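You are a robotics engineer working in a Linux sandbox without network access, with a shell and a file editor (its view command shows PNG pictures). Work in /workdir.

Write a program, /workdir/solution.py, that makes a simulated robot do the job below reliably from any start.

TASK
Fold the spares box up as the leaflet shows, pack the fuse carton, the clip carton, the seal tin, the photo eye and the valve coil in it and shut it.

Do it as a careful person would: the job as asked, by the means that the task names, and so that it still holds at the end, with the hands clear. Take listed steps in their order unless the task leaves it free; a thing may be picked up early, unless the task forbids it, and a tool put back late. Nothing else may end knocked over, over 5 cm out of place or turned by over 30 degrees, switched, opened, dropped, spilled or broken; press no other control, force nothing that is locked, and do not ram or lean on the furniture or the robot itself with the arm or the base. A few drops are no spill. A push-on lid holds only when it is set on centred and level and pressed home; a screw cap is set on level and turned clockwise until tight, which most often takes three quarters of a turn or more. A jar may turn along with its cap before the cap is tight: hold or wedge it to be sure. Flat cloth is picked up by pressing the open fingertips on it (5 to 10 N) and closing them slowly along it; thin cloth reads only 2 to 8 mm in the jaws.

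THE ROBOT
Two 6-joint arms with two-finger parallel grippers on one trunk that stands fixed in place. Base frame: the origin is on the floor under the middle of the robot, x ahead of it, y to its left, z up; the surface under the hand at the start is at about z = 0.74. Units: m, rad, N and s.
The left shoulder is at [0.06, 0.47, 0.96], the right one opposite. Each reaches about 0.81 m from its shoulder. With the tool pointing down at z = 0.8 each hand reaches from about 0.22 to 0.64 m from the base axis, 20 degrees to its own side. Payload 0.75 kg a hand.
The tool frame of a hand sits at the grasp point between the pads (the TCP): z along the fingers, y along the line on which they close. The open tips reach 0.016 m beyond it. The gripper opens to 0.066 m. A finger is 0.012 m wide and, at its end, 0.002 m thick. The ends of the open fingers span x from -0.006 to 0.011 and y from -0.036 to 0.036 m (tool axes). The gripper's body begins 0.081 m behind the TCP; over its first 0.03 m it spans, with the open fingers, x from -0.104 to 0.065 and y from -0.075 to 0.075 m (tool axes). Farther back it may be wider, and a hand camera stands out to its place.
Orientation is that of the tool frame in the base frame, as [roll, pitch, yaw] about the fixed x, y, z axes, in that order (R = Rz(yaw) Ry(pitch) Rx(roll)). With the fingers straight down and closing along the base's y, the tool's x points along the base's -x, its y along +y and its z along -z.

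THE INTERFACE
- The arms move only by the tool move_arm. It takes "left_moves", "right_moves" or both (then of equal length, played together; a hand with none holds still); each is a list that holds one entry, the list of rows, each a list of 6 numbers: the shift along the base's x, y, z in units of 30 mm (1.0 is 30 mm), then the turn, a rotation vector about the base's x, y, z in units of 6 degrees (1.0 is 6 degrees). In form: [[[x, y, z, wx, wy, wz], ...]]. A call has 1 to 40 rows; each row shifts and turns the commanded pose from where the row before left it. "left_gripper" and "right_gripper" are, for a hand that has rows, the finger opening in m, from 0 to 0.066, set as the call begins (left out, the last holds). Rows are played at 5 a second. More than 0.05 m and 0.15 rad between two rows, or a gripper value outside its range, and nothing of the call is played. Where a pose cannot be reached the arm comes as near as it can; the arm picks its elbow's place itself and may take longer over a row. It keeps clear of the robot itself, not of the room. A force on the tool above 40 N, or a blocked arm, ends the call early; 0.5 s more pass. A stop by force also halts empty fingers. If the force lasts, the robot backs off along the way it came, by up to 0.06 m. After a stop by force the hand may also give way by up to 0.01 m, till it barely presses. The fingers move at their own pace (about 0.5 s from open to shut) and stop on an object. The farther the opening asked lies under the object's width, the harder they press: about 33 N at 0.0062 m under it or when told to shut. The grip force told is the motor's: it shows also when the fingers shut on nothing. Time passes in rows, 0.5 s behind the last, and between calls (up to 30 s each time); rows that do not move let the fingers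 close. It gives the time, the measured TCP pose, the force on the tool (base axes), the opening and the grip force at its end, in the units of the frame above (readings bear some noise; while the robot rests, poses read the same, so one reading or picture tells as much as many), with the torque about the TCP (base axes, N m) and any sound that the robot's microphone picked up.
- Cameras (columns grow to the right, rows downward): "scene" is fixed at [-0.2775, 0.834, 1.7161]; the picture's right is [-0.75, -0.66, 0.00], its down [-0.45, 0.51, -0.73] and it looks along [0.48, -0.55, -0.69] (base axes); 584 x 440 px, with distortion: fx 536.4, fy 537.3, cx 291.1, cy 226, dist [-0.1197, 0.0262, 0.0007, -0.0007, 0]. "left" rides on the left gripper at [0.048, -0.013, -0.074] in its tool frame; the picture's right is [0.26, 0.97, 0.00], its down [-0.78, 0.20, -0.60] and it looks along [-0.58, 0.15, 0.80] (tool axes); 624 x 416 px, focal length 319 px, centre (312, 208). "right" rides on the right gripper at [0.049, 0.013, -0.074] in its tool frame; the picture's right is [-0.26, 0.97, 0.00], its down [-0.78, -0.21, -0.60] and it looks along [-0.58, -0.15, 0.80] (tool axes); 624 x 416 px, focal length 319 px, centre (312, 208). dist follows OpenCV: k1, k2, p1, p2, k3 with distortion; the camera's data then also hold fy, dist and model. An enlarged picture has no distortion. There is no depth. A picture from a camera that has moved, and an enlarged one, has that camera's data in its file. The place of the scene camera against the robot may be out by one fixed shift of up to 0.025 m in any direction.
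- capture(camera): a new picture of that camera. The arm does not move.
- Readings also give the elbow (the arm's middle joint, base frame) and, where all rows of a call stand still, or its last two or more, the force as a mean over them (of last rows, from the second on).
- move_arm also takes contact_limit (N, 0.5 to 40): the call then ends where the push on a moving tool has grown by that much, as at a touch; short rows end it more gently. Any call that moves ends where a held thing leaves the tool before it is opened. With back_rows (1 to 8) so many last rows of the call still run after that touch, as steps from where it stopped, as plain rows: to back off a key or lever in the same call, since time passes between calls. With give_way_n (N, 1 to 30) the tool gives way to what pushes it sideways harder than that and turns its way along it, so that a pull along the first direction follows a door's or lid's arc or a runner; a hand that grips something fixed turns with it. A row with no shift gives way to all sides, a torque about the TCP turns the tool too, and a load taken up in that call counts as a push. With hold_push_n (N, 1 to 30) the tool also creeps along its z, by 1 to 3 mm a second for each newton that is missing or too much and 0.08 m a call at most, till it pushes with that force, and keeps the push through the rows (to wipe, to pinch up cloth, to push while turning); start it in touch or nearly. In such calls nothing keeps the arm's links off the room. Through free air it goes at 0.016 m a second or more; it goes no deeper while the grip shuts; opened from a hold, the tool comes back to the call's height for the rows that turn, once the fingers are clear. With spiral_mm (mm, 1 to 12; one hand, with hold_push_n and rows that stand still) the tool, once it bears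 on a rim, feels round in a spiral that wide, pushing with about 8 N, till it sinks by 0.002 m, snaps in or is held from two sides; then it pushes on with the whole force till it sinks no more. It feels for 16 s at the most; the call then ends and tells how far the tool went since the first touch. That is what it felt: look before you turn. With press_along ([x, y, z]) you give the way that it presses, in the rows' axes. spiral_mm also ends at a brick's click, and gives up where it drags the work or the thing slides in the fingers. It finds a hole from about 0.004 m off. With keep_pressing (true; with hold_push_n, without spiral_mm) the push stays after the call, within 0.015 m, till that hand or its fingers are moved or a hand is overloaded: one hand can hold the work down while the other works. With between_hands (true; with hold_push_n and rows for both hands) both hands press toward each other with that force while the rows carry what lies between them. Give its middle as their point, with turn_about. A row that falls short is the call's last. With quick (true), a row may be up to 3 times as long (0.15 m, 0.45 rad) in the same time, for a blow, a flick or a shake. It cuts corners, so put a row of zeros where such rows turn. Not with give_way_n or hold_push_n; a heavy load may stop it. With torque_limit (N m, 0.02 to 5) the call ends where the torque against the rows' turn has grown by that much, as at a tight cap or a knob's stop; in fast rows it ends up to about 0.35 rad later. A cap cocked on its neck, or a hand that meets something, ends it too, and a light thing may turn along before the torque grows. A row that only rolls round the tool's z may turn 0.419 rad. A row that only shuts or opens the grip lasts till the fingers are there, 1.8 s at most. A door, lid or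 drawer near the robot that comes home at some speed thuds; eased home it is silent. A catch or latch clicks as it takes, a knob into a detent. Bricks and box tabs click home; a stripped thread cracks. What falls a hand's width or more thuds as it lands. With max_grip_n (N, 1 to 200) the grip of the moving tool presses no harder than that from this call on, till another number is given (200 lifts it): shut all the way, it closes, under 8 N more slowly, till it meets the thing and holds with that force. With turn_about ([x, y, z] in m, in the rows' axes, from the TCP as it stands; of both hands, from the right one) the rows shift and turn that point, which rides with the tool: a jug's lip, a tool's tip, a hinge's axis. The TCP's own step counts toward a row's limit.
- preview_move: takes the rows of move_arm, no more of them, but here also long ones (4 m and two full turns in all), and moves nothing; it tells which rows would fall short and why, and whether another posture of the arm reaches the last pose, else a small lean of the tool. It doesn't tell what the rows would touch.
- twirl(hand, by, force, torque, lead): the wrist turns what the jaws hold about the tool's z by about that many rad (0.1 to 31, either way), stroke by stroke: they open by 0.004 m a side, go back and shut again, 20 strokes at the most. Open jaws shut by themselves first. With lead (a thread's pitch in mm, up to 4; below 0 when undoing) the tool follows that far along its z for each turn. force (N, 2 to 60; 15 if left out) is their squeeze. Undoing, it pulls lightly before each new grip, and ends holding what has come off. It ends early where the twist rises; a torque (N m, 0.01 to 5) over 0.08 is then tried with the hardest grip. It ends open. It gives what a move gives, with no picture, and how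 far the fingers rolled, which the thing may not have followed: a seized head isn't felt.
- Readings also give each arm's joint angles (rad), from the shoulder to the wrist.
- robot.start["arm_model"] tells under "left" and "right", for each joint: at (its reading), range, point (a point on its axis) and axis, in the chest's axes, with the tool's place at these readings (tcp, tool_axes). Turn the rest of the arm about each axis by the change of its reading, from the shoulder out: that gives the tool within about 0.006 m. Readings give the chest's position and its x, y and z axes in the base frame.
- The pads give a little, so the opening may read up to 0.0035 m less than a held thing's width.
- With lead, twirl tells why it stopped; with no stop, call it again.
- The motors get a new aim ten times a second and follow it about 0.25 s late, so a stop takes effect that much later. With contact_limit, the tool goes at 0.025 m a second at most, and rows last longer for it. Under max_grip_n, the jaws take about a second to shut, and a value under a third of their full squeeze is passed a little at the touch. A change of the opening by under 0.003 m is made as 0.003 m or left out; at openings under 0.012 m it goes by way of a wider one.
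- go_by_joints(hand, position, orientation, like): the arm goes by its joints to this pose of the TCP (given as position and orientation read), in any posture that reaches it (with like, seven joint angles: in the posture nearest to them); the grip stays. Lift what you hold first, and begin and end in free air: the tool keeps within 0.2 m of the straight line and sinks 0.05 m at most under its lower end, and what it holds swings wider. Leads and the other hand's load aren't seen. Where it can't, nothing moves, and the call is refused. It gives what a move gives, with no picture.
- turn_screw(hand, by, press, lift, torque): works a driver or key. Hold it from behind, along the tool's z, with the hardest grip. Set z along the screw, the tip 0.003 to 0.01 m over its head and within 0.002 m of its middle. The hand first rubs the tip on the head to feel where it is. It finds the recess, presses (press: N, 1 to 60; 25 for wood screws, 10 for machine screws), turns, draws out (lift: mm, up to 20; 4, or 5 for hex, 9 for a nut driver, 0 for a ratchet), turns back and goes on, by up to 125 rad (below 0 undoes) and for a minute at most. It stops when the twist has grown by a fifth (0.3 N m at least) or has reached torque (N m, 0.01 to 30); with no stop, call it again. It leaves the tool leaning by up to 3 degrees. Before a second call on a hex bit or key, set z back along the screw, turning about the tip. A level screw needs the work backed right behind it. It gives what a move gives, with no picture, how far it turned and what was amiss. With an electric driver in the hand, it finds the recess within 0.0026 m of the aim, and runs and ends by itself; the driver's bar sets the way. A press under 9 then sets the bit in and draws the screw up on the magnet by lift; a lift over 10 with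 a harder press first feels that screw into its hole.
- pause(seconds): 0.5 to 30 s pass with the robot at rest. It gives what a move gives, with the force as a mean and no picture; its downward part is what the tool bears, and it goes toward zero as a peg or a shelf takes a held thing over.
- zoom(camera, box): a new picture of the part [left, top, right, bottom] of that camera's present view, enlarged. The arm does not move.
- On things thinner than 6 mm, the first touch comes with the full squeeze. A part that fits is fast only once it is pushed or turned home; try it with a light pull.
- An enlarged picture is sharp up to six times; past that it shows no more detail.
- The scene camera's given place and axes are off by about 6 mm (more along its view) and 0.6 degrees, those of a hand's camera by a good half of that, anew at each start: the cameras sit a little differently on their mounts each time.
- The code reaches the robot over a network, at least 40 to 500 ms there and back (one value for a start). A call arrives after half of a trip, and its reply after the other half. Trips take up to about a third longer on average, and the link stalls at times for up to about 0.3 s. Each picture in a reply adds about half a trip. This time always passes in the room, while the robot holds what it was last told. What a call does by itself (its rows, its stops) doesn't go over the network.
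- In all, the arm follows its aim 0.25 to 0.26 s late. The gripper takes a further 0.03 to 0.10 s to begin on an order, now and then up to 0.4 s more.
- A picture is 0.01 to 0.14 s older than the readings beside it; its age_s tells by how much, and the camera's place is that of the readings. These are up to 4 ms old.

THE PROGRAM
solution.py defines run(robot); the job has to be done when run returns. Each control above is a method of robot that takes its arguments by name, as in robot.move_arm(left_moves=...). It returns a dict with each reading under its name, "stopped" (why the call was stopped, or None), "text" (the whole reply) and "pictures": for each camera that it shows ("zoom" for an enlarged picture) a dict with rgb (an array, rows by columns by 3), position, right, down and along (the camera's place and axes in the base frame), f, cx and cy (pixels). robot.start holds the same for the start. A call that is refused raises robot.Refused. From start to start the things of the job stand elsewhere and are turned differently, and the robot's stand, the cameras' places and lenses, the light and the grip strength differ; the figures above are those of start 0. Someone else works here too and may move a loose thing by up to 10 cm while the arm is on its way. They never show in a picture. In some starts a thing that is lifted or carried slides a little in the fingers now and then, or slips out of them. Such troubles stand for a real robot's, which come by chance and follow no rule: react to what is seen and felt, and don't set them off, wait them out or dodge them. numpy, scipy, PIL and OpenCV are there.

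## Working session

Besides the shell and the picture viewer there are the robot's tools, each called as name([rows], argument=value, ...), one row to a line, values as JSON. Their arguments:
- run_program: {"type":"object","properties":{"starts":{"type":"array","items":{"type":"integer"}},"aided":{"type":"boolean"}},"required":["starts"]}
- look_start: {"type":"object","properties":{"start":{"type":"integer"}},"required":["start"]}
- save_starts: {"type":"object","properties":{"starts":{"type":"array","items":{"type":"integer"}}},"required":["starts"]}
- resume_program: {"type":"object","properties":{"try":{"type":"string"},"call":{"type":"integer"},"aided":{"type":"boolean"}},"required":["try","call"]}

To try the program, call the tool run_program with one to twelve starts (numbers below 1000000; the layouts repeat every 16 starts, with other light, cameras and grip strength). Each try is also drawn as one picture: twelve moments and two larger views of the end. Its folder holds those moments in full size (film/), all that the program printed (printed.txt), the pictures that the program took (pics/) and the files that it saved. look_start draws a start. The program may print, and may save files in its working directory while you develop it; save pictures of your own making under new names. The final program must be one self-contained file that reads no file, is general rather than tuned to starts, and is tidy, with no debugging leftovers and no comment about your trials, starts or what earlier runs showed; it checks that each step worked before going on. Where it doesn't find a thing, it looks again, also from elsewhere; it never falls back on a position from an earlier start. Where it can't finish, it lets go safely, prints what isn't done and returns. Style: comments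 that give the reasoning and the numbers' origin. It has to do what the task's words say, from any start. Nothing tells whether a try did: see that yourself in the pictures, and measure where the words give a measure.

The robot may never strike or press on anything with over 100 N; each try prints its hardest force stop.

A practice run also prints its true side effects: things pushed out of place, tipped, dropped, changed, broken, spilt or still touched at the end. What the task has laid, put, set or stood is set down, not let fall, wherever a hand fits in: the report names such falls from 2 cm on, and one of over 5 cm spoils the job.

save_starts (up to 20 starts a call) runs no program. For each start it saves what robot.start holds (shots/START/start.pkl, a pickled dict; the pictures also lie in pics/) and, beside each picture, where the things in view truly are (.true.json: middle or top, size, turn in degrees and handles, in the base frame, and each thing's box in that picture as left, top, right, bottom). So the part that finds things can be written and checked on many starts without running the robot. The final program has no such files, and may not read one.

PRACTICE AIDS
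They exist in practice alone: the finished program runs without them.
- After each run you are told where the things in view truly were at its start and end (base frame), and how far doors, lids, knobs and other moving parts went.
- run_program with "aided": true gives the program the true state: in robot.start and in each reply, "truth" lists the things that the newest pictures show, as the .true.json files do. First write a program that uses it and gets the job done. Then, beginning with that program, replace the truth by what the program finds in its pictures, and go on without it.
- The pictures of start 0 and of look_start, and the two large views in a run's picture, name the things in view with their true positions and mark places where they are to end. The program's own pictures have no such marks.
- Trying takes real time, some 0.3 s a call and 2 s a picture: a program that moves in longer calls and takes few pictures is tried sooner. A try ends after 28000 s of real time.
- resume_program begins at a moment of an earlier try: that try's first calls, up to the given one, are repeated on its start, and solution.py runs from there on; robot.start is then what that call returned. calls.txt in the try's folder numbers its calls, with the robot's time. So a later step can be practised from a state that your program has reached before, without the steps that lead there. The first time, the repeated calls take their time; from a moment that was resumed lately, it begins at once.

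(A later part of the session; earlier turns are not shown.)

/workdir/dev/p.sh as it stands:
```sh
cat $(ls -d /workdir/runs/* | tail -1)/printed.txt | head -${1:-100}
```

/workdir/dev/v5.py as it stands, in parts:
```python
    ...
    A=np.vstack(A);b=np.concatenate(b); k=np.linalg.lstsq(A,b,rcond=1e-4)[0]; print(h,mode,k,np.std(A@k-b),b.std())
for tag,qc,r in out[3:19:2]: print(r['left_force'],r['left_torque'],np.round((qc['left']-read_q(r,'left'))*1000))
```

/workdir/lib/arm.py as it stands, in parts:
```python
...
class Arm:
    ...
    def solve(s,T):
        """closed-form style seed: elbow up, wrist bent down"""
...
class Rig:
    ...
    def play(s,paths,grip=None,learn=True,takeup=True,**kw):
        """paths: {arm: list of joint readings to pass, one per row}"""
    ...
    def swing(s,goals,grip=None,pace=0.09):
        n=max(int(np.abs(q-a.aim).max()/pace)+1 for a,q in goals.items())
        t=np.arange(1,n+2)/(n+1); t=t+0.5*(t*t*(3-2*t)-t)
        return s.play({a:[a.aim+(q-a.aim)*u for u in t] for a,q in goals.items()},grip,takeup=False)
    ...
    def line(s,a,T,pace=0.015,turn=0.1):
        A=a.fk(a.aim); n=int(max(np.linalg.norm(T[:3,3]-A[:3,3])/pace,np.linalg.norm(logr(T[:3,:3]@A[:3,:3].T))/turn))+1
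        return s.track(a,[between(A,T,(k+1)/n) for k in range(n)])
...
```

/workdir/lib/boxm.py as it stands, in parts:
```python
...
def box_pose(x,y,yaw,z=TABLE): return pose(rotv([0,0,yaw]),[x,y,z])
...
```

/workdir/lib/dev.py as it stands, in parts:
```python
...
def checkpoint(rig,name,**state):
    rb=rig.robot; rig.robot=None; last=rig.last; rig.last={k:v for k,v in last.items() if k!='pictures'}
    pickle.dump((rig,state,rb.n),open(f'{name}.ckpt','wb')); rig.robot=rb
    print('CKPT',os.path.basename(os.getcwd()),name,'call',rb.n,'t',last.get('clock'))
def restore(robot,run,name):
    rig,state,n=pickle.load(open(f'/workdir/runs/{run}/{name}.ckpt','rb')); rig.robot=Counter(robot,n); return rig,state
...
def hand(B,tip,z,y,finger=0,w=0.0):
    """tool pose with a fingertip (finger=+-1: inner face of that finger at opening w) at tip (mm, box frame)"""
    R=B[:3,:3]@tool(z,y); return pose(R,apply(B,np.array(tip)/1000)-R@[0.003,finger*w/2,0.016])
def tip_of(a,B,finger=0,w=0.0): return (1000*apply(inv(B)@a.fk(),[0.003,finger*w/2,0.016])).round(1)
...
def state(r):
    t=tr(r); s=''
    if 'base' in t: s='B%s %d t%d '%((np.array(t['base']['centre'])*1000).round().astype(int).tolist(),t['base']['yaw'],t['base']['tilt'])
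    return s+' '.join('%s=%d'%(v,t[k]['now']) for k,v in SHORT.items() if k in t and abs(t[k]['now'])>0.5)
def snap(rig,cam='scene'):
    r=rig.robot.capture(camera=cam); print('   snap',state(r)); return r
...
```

resume_program(try="008_start2", call=58, aided=true)

```text
start 2: the program ran to its end; ended at 168 s after 25 calls; force stops 0; side effects: kit carton is still touched; picture: runs/010_start2/film.png
truly, at the start (base frame, m): spares box middle [0.397, -0.009, 0.741], turned 2.0 degrees; fuse carton middle [0.383, -0.287, 0.75], turned -97.0 degrees; spares box inside top [0.397, -0.008, 0.743], turned 2.0 degrees; clip carton middle [0.562, 0.375, 0.75], turned 79.0 degrees; seal tin middle [0.538, -0.311, 0.749], turned -177.0 degrees; photo eye middle [0.584, -0.224, 0.75], turned 178.0 degrees; valve coil middle [0.451, 0.382, 0.751], turned 46.0 degrees; spares box left front ear middle [0.279, -0.122, 0.741], turned to -0.0 degrees (shut 90.0, open 0.0); spares box wall top middle [0.403, -0.147, 0.741], turned to -0.0 degrees (shut 90.0, open 0.0); spares box front wall middle [0.402, -0.117, 0.741], turned to -0.0 degrees (shut 90.0, open 0.0); spares box inner wall middle [0.404, -0.177, 0.741], turned to -0.0 degrees (shut 90.0, open 0.0); spares box left back ear middle [0.27, 0.093, 0.741], turned to 0.0 degrees (shut 90.0, open 0.0); spares box left side middle [0.274, -0.014, 0.741], turned to 0.0 degrees (shut 90.0, open 0.0); spares box back wall middle [0.393, 0.099, 0.741], turned to -0.0 degrees (shut 90.0, open 0.0); spares box left lid wing middle [0.276, 0.2, 0.741], turned to 0.0 degrees (shut 90.0, open 0.0); spares box lid middle [0.388, 0.202, 0.741], turned to 0.0 degrees (shut 90.0, open 0.0)
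truly, at the end (base frame, m): spares box middle [0.402, -0.008, 0.741], turned 2.0 degrees; fuse carton middle [0.383, -0.287, 0.75], turned -97.0 degrees; spares box inside top [0.402, -0.007, 0.743], turned 2.0 degrees; clip carton middle [0.562, 0.375, 0.75], turned 79.0 degrees; seal tin middle [0.538, -0.311, 0.749], turned -177.0 degrees; photo eye middle [0.584, -0.224, 0.75], turned 178.0 degrees; valve coil middle [0.451, 0.382, 0.751], turned 46.0 degrees; spares box left side middle [0.279, -0.013, 0.742], turned to 0.0 degrees (shut 90.0, open 0.0); spares box front wall middle [0.406, -0.117, 0.742], turned to 0.0 degrees (shut 90.0, open 0.0); spares box right front ear middle [0.529, -0.111, 0.742], turned to 0.0 degrees (shut 90.0, open 0.0); spares box right side middle [0.525, -0.004, 0.742], turned to 0.0 degrees (shut 90.0, open 0.0); spares box left back ear middle [0.276, 0.095, 0.742], turned to 0.0 degrees (shut 90.0, open 0.0); spares box inner wall middle [0.408, -0.176, 0.742], turned to -0.0 degrees (shut 90.0, open 0.0); spares box back wall middle [0.398, 0.1, 0.741], turned to 0.0 degrees (shut 90.0, open 0.0); spares box right back ear middle [0.521, 0.103, 0.742], turned to 0.0 degrees (shut 90.0, open 0.0); spares box left lid wing middle [0.282, 0.202, 0.742], turned to 0.0 degrees (shut 90.0, open 0.0)
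truly, parts that move: spares box left front ear turns from 90 (shut) to 0 (open) degrees: -0 at the start, -0 to -0 on the way, -0 at the end; spares box wall top turns from 90 (shut) to 0 (open) degrees: -0 at the start, -0 to -0 on the way, -0 at the end; spares box front wall turns from 90 (shut) to 0 (open) degrees: -0 at the start, -0 to -0 on the way, 0 at the end; spares box inner wall turns from 90 (shut) to 0 (open) degrees: -0 at the start, -0 to -0 on the way, -0 at the end; spares box left back ear turns from 90 (shut) to 0 (open) degrees: 0 at the start, 0 to 0 on the way, 0 at the end; spares box left side turns from 90 (shut) to 0 (open) degrees: 0 at the start, 0 to 10.3 on the way, 0 at the end; spares box back wall turns from 90 (shut) to 0 (open) degrees: -0 at the start, -0 to -0 on the way, 0 at the end; spares box left lid wing turns from 90 (shut) to 0 (open) degrees: 0 at the start, 0 to 0 on the way, 0 at the end
[ 55.9 -42.9   6. ] [-2.3, -5.0, 18.0] B[398, -8, 741] 3 t0 
(-143, -1) [-152.9   18.     1.7] [-6.8, 9.7, 7.9] [-20.   8.  -5.  -2.  -6.   5.] B[398, -8, 741] 3 t0 
(-130, 0) [-148.    16.6    1.8] [-9.8, 12.0, 9.3] [-34.   9. -11.  -7.  -4.  12.] B[398, -8, 741] 3 t0 
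(-120, 0) [-146.9   15.4    1.3] [-14.1, 14.1, 10.0] [-47.   9. -12. -18. -11.  26.] B[399, -8, 741] 3 t0 
(-120, 5) [-145.4   15.     2.9] [-7.4, 1.7, -2.1] [-48.  -1.  -5.  -9. -12.   6.] B[401, -9, 741] 3 t0 sL=1
(-120, 10) [-145.    13.9    5. ] [-5.5, -2.6, -5.8] [-48.  -7.  -5.  -8.   0.   9.] B[401, -9, 741] 3 t0 sL=2
(-120, 15) [-144.6   15.3    7.3] [-6.1, -2.9, -5.8] [-46. -12.  -6.  -8.   1.   9.] B[402, -9, 741] 2 t0 sL=6
(-120, 20) [-143.    16.    12.2] [-5.0, -1.8, -7.4] [-43. -13.  -5.  -7.  -2.   8.] B[402, -9, 742] 2 t0 sL=10
(-120, 25) [-117.6   21.7   21.8] [0.1, 0.6, -4.8] [ 4. -7.  2.  4.  1.  4.] B[402, -8, 741] 2 t0 
(-127, 30) [-126.1   20.5   27.9] [3.5, -6.2, -3.1] [ 2. -6.  2.  2.  2.  3.] B[402, -8, 741] 2 t0 
(-134, 21) [-132.8   19.7   21.6] [0.3, -0.6, 2.3] [ 2.  1. -0. -3.  3. 10.] B[402, -8, 741] 2 t0 
(-138, 7) [-137.1   19.9    7.6] [1.0, -1.0, 2.1] [ 4.  1. -1. -7.  5. 13.] B[402, -8, 741] 2 t0 
(-127, 30) [-127.4   21.1   27.7] [-0.6, 0.0, -3.8] [-1. -6.  2.  5. -3.  1.] B[402, -8, 741] 2 t0 
(-119, 37) [-118.3   20.1   34.3] [-0.4, 0.2, -4.4] [-1. -9.  6.  6. -4. -3.] B[402, -8, 741] 2 t0 
(-109, 42) [-107.9   20.1   39.3] [-2.7, 7.1, 0.6] [-1. -5. -0.  7.  6. -2.] B[402, -8, 741] 2 t0 
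(-98, 44) [-96.6  19.6  43.2] [-3.4, 6.9, 1.1] [ 1. -0. -1.  4.  6.  2.] B[402, -8, 741] 2 t0 
(-112, 40) [-110.3   20.3   36.8] [4.1, -7.9, -2.1] [ 2. -6. -4.  7. 14. -1.] B[402, -8, 741] 2 t0 
(-127, 30) [-124.7   21.1   27.7] [1.0, -2.7, 1.7] [ 6. -3. -5. -0. 13. 12.] B[402, -8, 741] 2 t0 
(-98, 44) [-97.   20.1  42.6] [-3.4, 7.0, 1.6] [ 1. -2.  1.  3.  1. -1.] B[402, -8, 741] 2 t0 
(-77, 39) [-75.4  20.5  37.4] [-3.7, 6.5, 1.2] [ 1. -3.  2.  4.  0. -1.] B[402, -8, 741] 2 t0 
(-98, 44) [-96.1  20.1  40.4] [4.8, -7.9, -3.1] [ 3. -9.  6.  1.  1.  8.] B[402, -8, 741] 2 t0 
(-119, 37) [-117.2   19.6   34.4] [4.2, -8.4, -3.6] [ 2. -9.  6.  1.  2. 10.] B[402, -8, 741] 2 t0 
B[402, -8, 741] 2 t0 
   snap B[402, -8, 741] 2 t0 
   snap B[402, -8, 741] 2 t0
```

```bash
cd /workdir
cat > solution.py <<'E'
import sys; sys.path.insert(0,'/workdir')
from lib.dev import *
def run(robot):
    rig,st=restore(robot,'007_start2','cal'); B=box_pose(*st['b']); L,R=rig.L,rig.R
    def hl(phi,z,w=0.066,x=-88):
        s,c=np.sin(np.radians(phi)),np.cos(np.radians(phi))
        return hand(B,[x,30,z],[-s,-0.05,-c],[c,0,-s],1,w)
    rig.swing({L:L.solve(hl(-2,50))},{L:0.066}); print(L.aim.round(2))
    rig.go({L:hl(-2,10)},tol=0.001)
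    def rep(n,r): print(n,'in',tip_of(L,B,1,L.width),'out',tip_of(L,B,-1,L.width),'w %.1f'%(L.width*1000),r['left_grip_force'],r['left_force'],state(r))
    snap(rig,'left')
    rep('down',rig.go({L:hl(-2,-4)},pace=0.003,learn=False))
    checkpoint(rig,'down',**st)
    rep('grip',rig.play({L:rig.line(L,hl(-2,-4,0.063))*3},{L:0.052},learn=False,max_grip_n=10))
    for phi in [3,8,15,22,30,40,48]:
        rep(phi,rig.play({L:rig.line(L,hl(phi,-4,L.width),turn=0.03)},learn=False))
    snap(rig,'left')
    rep('open',rig.play({L:rig.line(L,hl(48,-4,0.066))*3},{L:0.066},learn=False))
    rep('pause',rig.robot.pause(seconds=5));snap(rig,'left')
E
```

```text
(no output)
```

resume_program(try="007_start2", call=51, aided=true)

```text
start 2: the program crashed; ended at 127 s after 14 calls; force stops 0; side effects: kit carton is still touched; picture: runs/011_start2/film.png
truly, at the start (base frame, m): spares box middle [0.397, -0.009, 0.741], turned 2.0 degrees; fuse carton middle [0.383, -0.287, 0.75], turned -97.0 degrees; spares box inside top [0.397, -0.008, 0.743], turned 2.0 degrees; clip carton middle [0.562, 0.375, 0.75], turned 79.0 degrees; seal tin middle [0.538, -0.311, 0.749], turned -177.0 degrees; photo eye middle [0.584, -0.224, 0.75], turned 178.0 degrees; valve coil middle [0.451, 0.382, 0.751], turned 46.0 degrees; spares box left front ear middle [0.279, -0.122, 0.741], turned to -0.0 degrees (shut 90.0, open 0.0); spares box wall top middle [0.403, -0.147, 0.741], turned to -0.0 degrees (shut 90.0, open 0.0); spares box front wall middle [0.402, -0.117, 0.741], turned to -0.0 degrees (shut 90.0, open 0.0); spares box inner wall middle [0.404, -0.177, 0.741], turned to -0.0 degrees (shut 90.0, open 0.0); spares box left back ear middle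 [0.27, 0.093, 0.741], turned to 0.0 degrees (shut 90.0, open 0.0); spares box left side middle [0.274, -0.014, 0.741], turned to 0.0 degrees (shut 90.0, open 0.0); spares box back wall middle [0.393, 0.099, 0.741], turned to -0.0 degrees (shut 90.0, open 0.0); spares box left lid wing middle [0.276, 0.2, 0.741], turned to 0.0 degrees (shut 90.0, open 0.0); spares box lid middle [0.388, 0.202, 0.741], turned to 0.0 degrees (shut 90.0, open 0.0)
truly, at the end (base frame, m): spares box middle [0.403, -0.012, 0.741], turned 3.0 degrees; fuse carton middle [0.383, -0.287, 0.75], turned -97.0 degrees; clip carton middle [0.562, 0.375, 0.75], turned 79.0 degrees; seal tin middle [0.538, -0.311, 0.749], turned -177.0 degrees; photo eye middle [0.584, -0.224, 0.75], turned 178.0 degrees; valve coil middle [0.451, 0.382, 0.751], turned 46.0 degrees; spares box left side middle [0.28, -0.019, 0.742], turned to 0.9 degrees (shut 90.0, open 0.0); spares box left back ear middle [0.274, 0.088, 0.742], turned to 0.0 degrees (shut 90.0, open 0.0); spares box back wall middle [0.396, 0.096, 0.741], turned to 0.0 degrees (shut 90.0, open 0.0); spares box left front ear middle [0.287, -0.127, 0.742], turned to 0.0 degrees (shut 90.0, open 0.0); spares box front wall middle [0.409, -0.12, 0.742], turned to -0.0 degrees (shut 90.0, open 0.0); spares box left lid wing middle [0.278, 0.195, 0.742], turned to 0.0 degrees (shut 90.0, open 0.0); spares box wall top middle [0.411, -0.15, 0.742], turned to 0.0 degrees (shut 90.0, open 0.0); spares box lid middle [0.39, 0.199, 0.742], turned to -0.0 degrees (shut 90.0, open 0.0); spares box inner wall middle [0.413, -0.179, 0.742], turned to 0.0 degrees (shut 90.0, open 0.0); spares box right side middle [0.526, -0.005, 0.742], turned to 0.0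 degrees (shut 90.0, open 0.0)
truly, parts that move: spares box left front ear turns from 90 (shut) to 0 (open) degrees: -0 at the start, -0 to -0 on the way, 0 at the end; spares box wall top turns from 90 (shut) to 0 (open) degrees: -0 at the start, -0 to -0 on the way, 0 at the end; spares box front wall turns from 90 (shut) to 0 (open) degrees: -0 at the start, -0 to -0 on the way, -0 at the end; spares box inner wall turns from 90 (shut) to 0 (open) degrees: -0 at the start, -0 to -0 on the way, 0 at the end; spares box left back ear turns from 90 (shut) to 0 (open) degrees: 0 at the start, 0 to 0 on the way, 0 at the end; spares box left side turns from 90 (shut) to 0 (open) degrees: 0 at the start, 0 to 0.9 on the way, 0.9 at the end; spares box back wall turns from 90 (shut) to 0 (open) degrees: -0 at the start, -0 to -0 on the way, 0 at the end; spares box left lid wing turns from 90 (shut) to 0 (open) degrees: 0 at the start, 0 to 0 on the way, 0 at the end
[ 1.11  0.67  1.44  0.04  1.   -0.4 ]
   snap B[397, -9, 741] 2 t0 
down in [-88.4  28.8   4. ] out [-153.8   28.4    1.5] w 65.5 0.0 [-3.6, 4.6, 15.3] B[398, -10, 741] 3 t0 
CKPT 011_start2 down call 58 t 115.2
grip in [-90.3  24.6   4. ] out [-145.4   24.4    1.6] w 55.1 9.1 [-3.9, 6.7, 9.5] B[402, -12, 741] 3 t0 
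3 in [-92.1  23.7   5. ] out [-144.3   23.9    7.3] w 52.2 0.0 [-4.2, 6.3, 9.2] B[403, -12, 741] 3 t0 sL=0
8 in [-91.5  24.5   4. ] out [-142.8   24.5   10.9] w 51.8 0.0 [-5.3, 7.4, 10.2] B[403, -12, 741] 3 t0 sL=0
15 in [-91.5  24.9   4. ] out [-141.7   24.7   17. ] w 51.8 0.0 [-4.2, 6.9, 9.9] B[403, -12, 741] 3 t0 sL=0
22 in [-91.6  24.6   4.5] out [-139.8   24.6   23.6] w 51.8 0.0 [-5.7, 6.2, 8.6] B[403, -12, 741] 3 t0 sL=0
30 in [-91.4  24.7   4.9] out [-136.4   24.5   30.5] w 51.8 0.0 [-5.8, 6.5, 8.7] B[403, -12, 741] 3 t0 sL=0
40 in [-91.5  25.3   4.9] out [-130.9   25.1   37.9] w 51.4 0.1 [-6.1, 4.8, 9.2] B[403, -12, 741] 3 t0 sL=0
Traceback (most recent call last):
  File "solution.py", line 16, in run
    rep(phi,rig.play({L:rig.line(L,hl(phi,-4,L.width),turn=0.03)},learn=False))
                        ~~~~~~~~^^^^^^^^^^^^^^^^^^^^^^^^^^^^^^^^
  File "/workdir/lib/arm.py", line 94, in line
    return s.track(a,[between(A,T,(k+1)/n) for k in range(n)])
           ~~~~~~~^^^^^^^^^^^^^^^^^^^^^^^^^^^^^^^^^^^^^^^^^^^^
  File "/workdir/lib/arm.py", line 89, in track
    if q is None: raise Fail('%s arm cannot reach %s'%(a.name,T[:3,3].round(3)))
                  ^^^^^^^^^^^^^^^^^^^^^^^^^^^^^^^^^^^^^^^^^^^^^^^^^^^^^^^^^^^^^^
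lib.arm.Fail: left arm cannot reach [0.303 0.018 0.766]
```

```bash
cd /workdir; cat > solution.py <<'E'
import sys; sys.path.insert(0,'/workdir')
from lib.dev import *
def run(robot):
    rig,st=restore(robot,'011_start2','down'); B=box_pose(*st['b']); L,R=rig.L,rig.R
    def hl(phi,z,w=0.066,x=-88):
        s,c=np.sin(np.radians(phi)),np.cos(np.radians(phi))
        return hand(B,[x,30,z],[-s,-0.05,-c],[c,0,-s],1,w)
    def rep(n,r): print(n,'in',tip_of(L,B,1,L.width),'out',tip_of(L,B,-1,L.width),'w %.1f'%(L.width*1000),r['left_grip_force'],r['left_force'],state(r))
    Z=-14
    rep('down',rig.go({L:hl(-1.7,Z)},pace=0.003,learn=False))
    rep('grip',rig.play({L:rig.line(L,hl(-1.7,Z,0.063))*3},{L:0.052},learn=False,max_grip_n=8))
    for phi in [0,3,8,15,22,30,38]:
        rep(phi,rig.play({L:rig.line(L,hl(phi,Z,L.width),turn=0.03)},learn=False))
    snap(rig,'left')
    rep('open',rig.play({L:rig.line(L,hl(38,Z,0.066))*3},{L:0.066},learn=False))
    rep('pause',rig.robot.pause(seconds=5));snap(rig,'left')
E
```

```text
(no output)
```

resume_program(try="011_start2", call=58, aided=true)

```text
start 2: the program ran to its end; ended at 137 s after 13 calls; force stops 0; side effects: kit carton is still touched; picture: runs/012_start2/film.png
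truly, at the start (base frame, m): spares box middle [0.397, -0.009, 0.741], turned 2.0 degrees; fuse carton middle [0.383, -0.287, 0.75], turned -97.0 degrees; spares box inside top [0.397, -0.008, 0.743], turned 2.0 degrees; clip carton middle [0.562, 0.375, 0.75], turned 79.0 degrees; seal tin middle [0.538, -0.311, 0.749], turned -177.0 degrees; photo eye middle [0.584, -0.224, 0.75], turned 178.0 degrees; valve coil middle [0.451, 0.382, 0.751], turned 46.0 degrees; spares box left front ear middle [0.279, -0.122, 0.741], turned to -0.0 degrees (shut 90.0, open 0.0); spares box wall top middle [0.403, -0.147, 0.741], turned to -0.0 degrees (shut 90.0, open 0.0); spares box front wall middle [0.402, -0.117, 0.741], turned to -0.0 degrees (shut 90.0, open 0.0); spares box inner wall middle [0.404, -0.177, 0.741], turned to -0.0 degrees (shut 90.0, open 0.0); spares box left back ear middle [0.27, 0.093, 0.741], turned to 0.0 degrees (shut 90.0, open 0.0); spares box left side middle [0.274, -0.014, 0.741], turned to 0.0 degrees (shut 90.0, open 0.0); spares box back wall middle [0.393, 0.099, 0.741], turned to -0.0 degrees (shut 90.0, open 0.0); spares box left lid wing middle [0.276, 0.2, 0.741], turned to 0.0 degrees (shut 90.0, open 0.0); spares box lid middle [0.388, 0.202, 0.741], turned to 0.0 degrees (shut 90.0, open 0.0)
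truly, at the end (base frame, m): spares box middle [0.404, -0.016, 0.741], turned 3.0 degrees; fuse carton middle [0.383, -0.287, 0.75], turned -97.0 degrees; clip carton middle [0.562, 0.375, 0.75], turned 79.0 degrees; seal tin middle [0.538, -0.311, 0.749], turned -177.0 degrees; photo eye middle [0.584, -0.224, 0.75], turned 178.0 degrees; valve coil middle [0.451, 0.382, 0.751], turned 46.0 degrees; spares box left side middle [0.281, -0.024, 0.742], turned to 1.0 degrees (shut 90.0, open 0.0); spares box left back ear middle [0.275, 0.084, 0.742], turned to 0.0 degrees (shut 90.0, open 0.0); spares box back wall middle [0.397, 0.092, 0.742], turned to 0.1 degrees (shut 90.0, open 0.0); spares box left front ear middle [0.287, -0.131, 0.742], turned to 0.0 degrees (shut 90.0, open 0.0); spares box front wall middle [0.41, -0.124, 0.742], turned to 0.3 degrees (shut 90.0, open 0.0); spares box left lid wing middle [0.279, 0.191, 0.742], turned to 0.0 degrees (shut 90.0, open 0.0); spares box wall top middle [0.412, -0.154, 0.742], turned to -0.0 degrees (shut 90.0, open 0.0); spares box lid middle [0.391, 0.194, 0.742], turned to -0.1 degrees (shut 90.0, open 0.0); spares box inner wall middle [0.414, -0.184, 0.742], turned to -0.0 degrees (shut 90.0, open 0.0); spares box right side middle [0.527, -0.009, 0.742], turned to 0.0 degrees (shut 90.0, open 0.0)
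truly, parts that move: spares box left front ear turns from 90 (shut) to 0 (open) degrees: -0 at the start, -0 to -0 on the way, 0 at the end; spares box wall top turns from 90 (shut) to 0 (open) degrees: -0 at the start, -0 to -0 on the way, -0 at the end; spares box front wall turns from 90 (shut) to 0 (open) degrees: -0 at the start, -0 to 0.3 on the way, 0.3 at the end; spares box inner wall turns from 90 (shut) to 0 (open) degrees: -0 at the start, -0 to -0 on the way, -0 at the end; spares box left back ear turns from 90 (shut) to 0 (open) degrees: 0 at the start, 0 to 0 on the way, 0 at the end; spares box left side turns from 90 (shut) to 0 (open) degrees: 0 at the start, 0 to 16.8 on the way, 1 at the end; spares box back wall turns from 90 (shut) to 0 (open) degrees: -0 at the start, -0 to 0.1 on the way, 0.1 at the end; spares box left lid wing turns from 90 (shut) to 0 (open) degrees: 0 at the start, 0 to 0 on the way, 0 at the end
down in [-85.   22.7   3.9] out [-150.5   21.4    1.1] w 65.5 0.0 [-5.9, 11.8, 22.9] B[402, -15, 741] 3 t0 
grip in [-84.8  22.2   4.5] out [-145.4   20.9    1.8] w 60.7 9.0 [-4.0, 7.6, 25.0] B[401, -15, 741] 3 t0 
0 in [-87.  22.   4.] out [-145.8   21.2    3.3] w 58.8 9.2 [-6.6, 10.4, 20.6] B[402, -15, 741] 3 t0 sL=2
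3 in [-87.1  21.6   4.6] out [-144.3   20.9    6.9] w 57.3 9.5 [-6.1, 9.2, 20.5] B[402, -16, 741] 3 t0 sL=5
8 in [-89.2  20.7   4.8] out [-143.6   20.3   11.6] w 54.8 8.4 [-6.5, 9.5, 20.6] B[403, -16, 741] 3 t0 sL=9
15 in [-89.   20.8   4.8] out [-141.    20.5   17.9] w 53.6 4.7 [-7.1, 9.6, 20.5] B[403, -16, 741] 3 t0 sL=16
22 in [-89.7  20.6   4.6] out [-137.2   20.4   23.3] w 51.1 0.0 [-5.6, 6.2, 19.8] B[403, -16, 741] 3 t0 sL=1
30 in [-89.6  20.7   4.8] out [-133.7   20.6   29.9] w 50.7 0.1 [-5.9, 6.1, 19.9] B[403, -16, 741] 3 t0 sL=1
38 in [-88.9  21.2   5.3] out [-128.5   21.2   36.3] w 50.3 0.0 [-5.8, 6.8, 19.7] B[403, -16, 741] 3 t0 sL=1
   snap B[403, -16, 741] 3 t0 sL=1
open in [-88.   21.3   4.1] out [-138.6   20.9   43.3] w 64.0 0.1 [4.9, -5.4, 20.0] B[404, -16, 741] 3 t0 sL=1
pause in [-88.   21.3   4.1] out [-138.6   20.9   43.3] w 64.0 0.0 [2.5, -3.2, 20.3] B[404, -16, 741] 3 t0 sL=1
   snap B[404, -16, 741] 3 t0 sL=1
```

```bash
cd /workdir; cat > solution.py <<'E'
import sys; sys.path.insert(0,'/workdir')
from lib.dev import *
def run(robot):
    rig,st=restore(robot,'007_start2','cal'); B=np.eye(4); L,R=rig.L,rig.R; out=[]
    for k,(p,z) in enumerate([([520,470],[0,0,-1]),([330,400],[0.1,0.3,-1])]):
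        ps={L:(np.array(p),np.array(z)),R:(np.array(p)*[1,-1],np.array(z)*[1,-1,1])}
        h=lambda d:{a:hand(B,np.r_[P,740]+np.array(d)*[1,a.side,1],Z,[0,1,0]) for a,(P,Z) in ps.items()}
        rig.swing({a:a.solve(T) for a,T in h([0,0,50]).items()}); rig.go(h([0,0,8]),tol=0.001)
        for d in [(0,0,2),(0,0,-1),(0,0,-4),(0,0,-7),(0,0,-10),(0,0,-12),(-4,0,-12),(-8,0,-12),(-12,0,-12),(-4,0,-12),(4,0,-12),(4,10,-12),(4,20,-12),(4,30,-12),(4,10,-12),(4,-10,-12),(4,-30,-12),(0,0,-6),(0,0,0)]:
            r=rig.go(h(d),pace=0.005,learn=False)
            for a in (L,R): out.append((k,a.name,d,a.q.copy(),a.qc.copy(),a.aim.copy(),np.r_[r[a.name+'_force'],r[a.name+'_torque']],a.chain.jac(a.q)[1],tip_of(a,B)))
        rig.go(h([0,0,60]))
    pickle.dump(out,open('out.pkl','wb'))
E
cat > dev/v8.py <<'E'
import sys,glob; sys.path.insert(0,'/workdir')
from lib.dev import *
out=pickle.load(open(sorted(glob.glob('runs/*/out.pkl'))[-1],'rb'))
for k,n,d,q,qc,aim,F,J,tip in out:
    if n=='left': print(k,d,tip,np.round((qc-q)*1000),F[:3],(-J.T@F).round(1))
E
```

```text
(no output)
```

resume_program(try="007_start2", call=51, aided=true)

```text
start 2: the program ran to its end; ended at 172 s after 49 calls; force stops 17, the hardest at 58 N; side effects: none; picture: runs/013_start2/film.png
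truly, at the start (base frame, m): spares box middle [0.397, -0.009, 0.741], turned 2.0 degrees; fuse carton middle [0.383, -0.287, 0.75], turned -97.0 degrees; spares box inside top [0.397, -0.008, 0.743], turned 2.0 degrees; clip carton middle [0.562, 0.375, 0.75], turned 79.0 degrees; seal tin middle [0.538, -0.311, 0.749], turned -177.0 degrees; photo eye middle [0.584, -0.224, 0.75], turned 178.0 degrees; valve coil middle [0.451, 0.382, 0.751], turned 46.0 degrees; spares box left front ear middle [0.279, -0.122, 0.741], turned to -0.0 degrees (shut 90.0, open 0.0); spares box wall top middle [0.403, -0.147, 0.741], turned to -0.0 degrees (shut 90.0, open 0.0); spares box front wall middle [0.402, -0.117, 0.741], turned to -0.0 degrees (shut 90.0, open 0.0); spares box inner wall middle [0.404, -0.177, 0.741], turned to -0.0 degrees (shut 90.0, open 0.0); spares box left back ear middle [0.27, 0.093, 0.741], turned to 0.0 degrees (shut 90.0, open 0.0); spares box left side middle [0.274, -0.014, 0.741], turned to 0.0 degrees (shut 90.0, open 0.0); spares box back wall middle [0.393, 0.099, 0.741], turned to -0.0 degrees (shut 90.0, open 0.0); spares box left lid wing middle [0.276, 0.2, 0.741], turned to 0.0 degrees (shut 90.0, open 0.0); spares box lid middle [0.388, 0.202, 0.741], turned to 0.0 degrees (shut 90.0, open 0.0)
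truly, at the end (base frame, m): spares box middle [0.397, -0.009, 0.741], turned 2.0 degrees; fuse carton middle [0.383, -0.287, 0.75], turned -97.0 degrees; spares box inside top [0.397, -0.008, 0.743], turned 2.0 degrees; clip carton middle [0.562, 0.375, 0.75], turned 79.0 degrees; seal tin middle [0.538, -0.311, 0.749], turned -177.0 degrees; photo eye middle [0.584, -0.224, 0.75], turned 178.0 degrees; valve coil middle [0.451, 0.382, 0.751], turned 46.0 degrees; spares box lid flap middle [0.384, 0.3, 0.741], turned to 0.0 degrees (shut 90.0, open 0.0); spares box lid middle [0.388, 0.202, 0.741], turned to 0.0 degrees (shut 90.0, open 0.0); spares box left lid wing middle [0.276, 0.2, 0.741], turned to 0.0 degrees (shut 90.0, open 0.0); spares box inner wall middle [0.404, -0.177, 0.741], turned to -0.0 degrees (shut 90.0, open 0.0); spares box right lid wing middle [0.5, 0.21, 0.741], turned to 0.0 degrees (shut 90.0, open 0.0); spares box wall top middle [0.403, -0.147, 0.741], turned to -0.0 degrees (shut 90.0, open 0.0); spares box left front ear middle [0.279, -0.122, 0.741], turned to -0.0 degrees (shut 90.0, open 0.0); spares box front wall middle [0.402, -0.117, 0.741], turned to -0.0 degrees (shut 90.0, open 0.0); spares box back wall middle [0.393, 0.099, 0.741], turned to -0.0 degrees (shut 90.0, open 0.0)
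truly, parts that move: spares box left front ear turns from 90 (shut) to 0 (open) degrees: -0 at the start, -0 to -0 on the way, -0 at the end; spares box wall top turns from 90 (shut) to 0 (open) degrees: -0 at the start, -0 to -0 on the way, -0 at the end; spares box front wall turns from 90 (shut) to 0 (open) degrees: -0 at the start, -0 to -0 on the way, -0 at the end; spares box inner wall turns from 90 (shut) to 0 (open) degrees: -0 at the start, -0 to -0 on the way, -0 at the end; spares box left back ear turns from 90 (shut) to 0 (open) degrees: 0 at the start, 0 to 0 on the way, 0 at the end; spares box left side turns from 90 (shut) to 0 (open) degrees: 0 at the start, 0 to 0 on the way, 0 at the end; spares box back wall turns from 90 (shut) to 0 (open) degrees: -0 at the start, -0 to -0 on the way, -0 at the end; spares box left lid wing turns from 90 (shut) to 0 (open) degrees: 0 at the start, 0 to 0 on the way, 0 at the end
right hand): the force on the tool passed its limit at 45 N (the readings are from after the stop); the commanded pose is now the measured one
STOPPED stopped in row 4 (right hand): the force on the tool passed its limit at 49 N (the readings are from after the stop); the commanded pose is now the measured one
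STOPPED stopped in row 4 (left hand): the force on the tool passed its limit at 54 N (the readings are from after the stop); the commanded pose is now the measured one
STOPPED stopped in row 4 (left hand): the force on the tool passed its limit at 58 N (the readings are from after the stop); the commanded pose is now the measured one
STOPPED stopped in row 5 (right hand): the force on the tool passed its limit at 50 N (the readings are from after the stop); the commanded pose is now the measured one
STOPPED stopped in row 5 (right hand): the force on the tool passed its limit at 58 N (the readings are from after the stop); the commanded pose is now the measured one
STOPPED stopped in row 4 (right hand): the force on the tool passed its limit at 54 N (the readings are from after the stop); the commanded pose is now the measured one
STOPPED stopped in row 4 (right hand): the force on the tool passed its limit at 54 N (the readings are from after the stop); the commanded pose is now the measured one
STOPPED stopped in row 5 (left hand): the force on the tool passed its limit at 51 N (the readings are from after the stop); the commanded pose is now the measured one
STOPPED stopped in row 5 (left hand): the force on the tool passed its limit at 55 N (the readings are from after the stop); the commanded pose is now the measured one
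STOPPED stopped in row 6 (left hand): the force on the tool passed its limit at 58 N (the readings are from after the stop); the commanded pose is now the measured one
STOPPED stopped in row 5 (left hand): the force on the tool passed its limit at 52 N (the readings are from after the stop); the commanded pose is now the measured one
STOPPED stopped in row 5 (left hand): the force on the tool passed its limit at 50 N (the readings are from after the stop); the commanded pose is now the measured one
STOPPED stopped in row 6 (left hand): the force on the tool passed its limit at 45 N (the readings are from after the stop); the commanded pose is now the measured one
STOPPED stopped in row 3 (left hand): the force on the tool passed its limit at 53 N (the readings are from after the stop); the commanded pose is now the measured one
```

```bash
cd /workdir; python3 dev/v8.py
```

```text
0 (0, 0, 2) [520.7 471.9 742.7] [  2.  15. -14.   2. -15.   6.] [-3.2 -0.3  1.7] [-0.1 -0.  -1.1 -0.1 -0.8 -0. ]
0 (0, 0, -1) [521.3 471.1 740.4] [  8.  16. -13.   5. -16.   2.] [-4.3  1.7  7.3] [ 0.7  2.2 -0.3  0.4 -1.2  0. ]
0 (0, 0, -4) [521.8 471.1 740.4] [  8.  22. -13.   5. -20.   2.] [-6.4  0.7 11.4] [ 0.3  3.6 -0.3  0.2 -1.7  0. ]
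0 (0, 0, -7) [521.5 470.8 739.9] [  8.  28. -13.   3. -27.   2.] [-9.2  0.6 16.8] [ 0.2  5.5 -0.3  0.2 -2.3  0.1]
0 (0, 0, -10) [521.5 470.7 739.9] [  6.  34. -13.   0. -33.  -1.] [-12.9  -0.2  23.2] [-0.   7.6 -0.4 -0.1 -3.2 -0.1]
0 (0, 0, -12) [522.  470.7 740.1] [  6.  39. -13.   8. -37.  -1.] [-18.2   1.1  26.7] [ 0.5  8.4 -1.4  0.2 -4.  -0. ]
0 (-4, 0, -12) [521.6 470.5 740.2] [  8.  36.   9.   1. -30.   6.] [-2.1  1.  23.7] [ 0.4 10.1  4.1  0.1 -0.9 -0. ]
0 (-8, 0, -12) [521.5 471.2 740.5] [  8.  33.  16.  -3. -23.   4.] [ 2.   0.1 18.8] [ 0.1  8.8  4.7 -0.1  0.1 -0. ]
0 (-12, 0, -12) [520.8 471.3 740.2] [  8.  31.  19.  -2. -11.   4.] [ 8.9  0.1 16.4] [ 0.1  9.2  7.1 -0.1  1.6 -0. ]
0 (-4, 0, -12) [522.  470.8 740.2] [  8.  39. -12.   3.  -9.   6.] [-9.9  0.8 19.7] [ 0.3  7.1  0.5  0.1 -2.   0. ]
0 (4, 0, -12) [522.  470.4 740.1] [  6.  42. -20.  -2. -34.   4.] [-21.5  -0.1  27.3] [-0.   8.3 -2.3 -0.1 -4.5 -0.1]
0 (4, 10, -12) [522.4 471.2 739.6] [-19.  40. -18.  -3. -45.  -2.] [-24.7  -3.3  29.3] [-1.6  8.4 -3.4 -0.5 -5.3 -0. ]
0 (4, 20, -12) [522.2 470.1 740.1] [  2.   0.  -5.   1. -14.  10.] [-1.2 -0.8  3.9] [-0.4  1.5  0.3 -0.1 -0.3  0. ]
0 (4, 30, -12) [522.4 470.7 740.1] [  2.   0.  -5.   1. -14.  10.] [-3.5  0.7  6. ] [ 0.3  2.2  0.1  0.1 -0.6  0. ]
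0 (4, 10, -12) [523.6 469.9 738.8] [-21.  36. -13.  -5. -45.   8.] [-22.   -2.9  29.9] [-1.4  9.1 -2.3 -0.6 -5.   0. ]
0 (4, -10, -12) [524.  469.9 738.8] [ 24.  36. -13.   4. -43.  21.] [-19.4   3.3  31.4] [ 1.5 10.2 -1.   0.4 -4.5 -0. ]
0 (4, -30, -12) [524.  470.  739.8] [ 66.  39. -18.  13. -32.  28.] [-22.6   9.7  28.6] [ 4.4  8.6 -2.5  1.6 -4.7  0.1]
0 (0, 0, -6) [523.9 468.8 739.9] [ -3.   1.   2.   5. -13.   0.] [ 1.2 -0.4  6.7] [-0.2  3.1  1.8 -0.  -0.   0. ]
0 (0, 0, 0) [521.8 468.6 740.3] [ -2. -11.   2.   1.  -1.   6.] [ 6.9  0.5 -0.7] [ 0.3  1.1  2.5  0.   1.4 -0. ]
1 (0, 0, 2) [328.7 400.4 741.4] [  1.  19. -10.  -7. -20.  20.] [-5.3  2.1  7.8] [ 0.3  0.8 -1.9 -0.2 -1.4 -0. ]
1 (0, 0, -1) [329.4 399.9 741.2] [ -6.  28.  -9. -12. -29.  30.] [-9.3  1.4 18.8] [-0.2  3.2 -2.1 -0.4 -2.1 -0. ]
1 (0, 0, -4) [329.6 400.  741. ] [ -7.  38.  -9. -16. -37.  34.] [-12.8   1.1  30.5] [-0.5  5.5 -2.5 -0.5 -3.1  0. ]
1 (0, 0, -7) [329.  400.4 741.4] [  1.   9.  -1.  -5. -12.  21.] [-2.2  0.4  9. ] [-0.   2.  -0.  -0.  -0.6  0. ]
1 (0, 0, -10) [329.1 399.7 741.1] [  1.   9.  -1.  -5. -12.  21.] [-8.8  2.9 25.8] [ 0.2  4.9 -1.7 -0.  -2.7  0.1]
1 (0, 0, -12) [329.6 400.1 741.5] [  1.   9.  -1.  -5. -12.  21.] [-1.6  0.5  9.5] [ 0.   2.2  0.3  0.1 -0.6 -0. ]
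1 (-4, 0, -12) [329.3 399.8 741.5] [  1.   9.  -1.  -5. -12.  21.] [-2.   1.2  8.3] [ 0.1  1.8 -0.1  0.1 -0.7  0. ]
1 (-8, 0, -12) [328.8 400.4 741.2] [  1.   9.  -1.  -5. -12.  21.] [-1.7  1.4  7.6] [ 0.2  1.6 -0.1  0.1 -0.6  0.1]
1 (-12, 0, -12) [329.2 399.8 741.5] [  1.   9.  -1.  -5. -12.  21.] [-1.7  0.9  8.9] [ 0.1  2.1  0.1  0.  -0.6 -0. ]
1 (-4, 0, -12) [329.2 400.1 741.2] [  1.   9.  -1.  -5. -12.  21.] [-1.6  0.5  9. ] [ 0.   2.1  0.2  0.  -0.6 -0. ]
1 (4, 0, -12) [328.8 400.3 741.3] [  1.   9.  -1.  -5. -12.  21.] [-2.7 -1.  10.1] [-0.4  2.3  0.1 -0.2 -0.6 -0. ]
1 (4, 10, -12) [329.2 400.2 741.4] [  1.   9.  -1.  -5. -12.  21.] [-3.7  0.9  7.5] [-0.   1.3 -0.9 -0.2 -0.8  0. ]
1 (4, 20, -12) [328.8 400.  741.2] [  1.   9.  -1.  -5. -12.  21.] [-2.4 -0.6  9.6] [-0.4  2.2  0.2 -0.  -0.5  0.1]
1 (4, 30, -12) [328.6 400.  741. ] [  1.   9.  -1.  -5. -12.  21.] [-1.8 -0.4  7.8] [-0.3  1.9  0.3  0.  -0.3  0.1]
1 (4, 10, -12) [329.5 399.5 741.4] [  1.   9.  -1.  -5. -12.  21.] [-2.4 -0.9  9.2] [-0.4  2.1  0.2 -0.1 -0.5  0. ]
1 (4, -10, -12) [328.6 400.2 741.1] [  1.   9.  -1.  -5. -12.  21.] [-1.  -0.7  9. ] [-0.2  2.1  0.5 -0.  -0.5 -0. ]
1 (4, -30, -12) [329.2 399.9 741.3] [  1.   9.  -1.  -5. -12.  21.] [-1.1  0.5  9.7] [ 0.1  2.3  0.4  0.1 -0.7  0. ]
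1 (0, 0, -6) [328.7 400.5 741.3] [  1.   9.  -1.  -5. -12.  21.] [-3.2  2.3  3. ] [ 0.3  0.1 -1.4  0.  -0.7  0.1]
1 (0, 0, 0) [329.6 399.8 741.2] [ -7.  25.  -9.   2. -26.  26.] [-9.1  1.2 23.6] [-0.3  4.2 -1.8 -0.1 -2.6  0.1]
```

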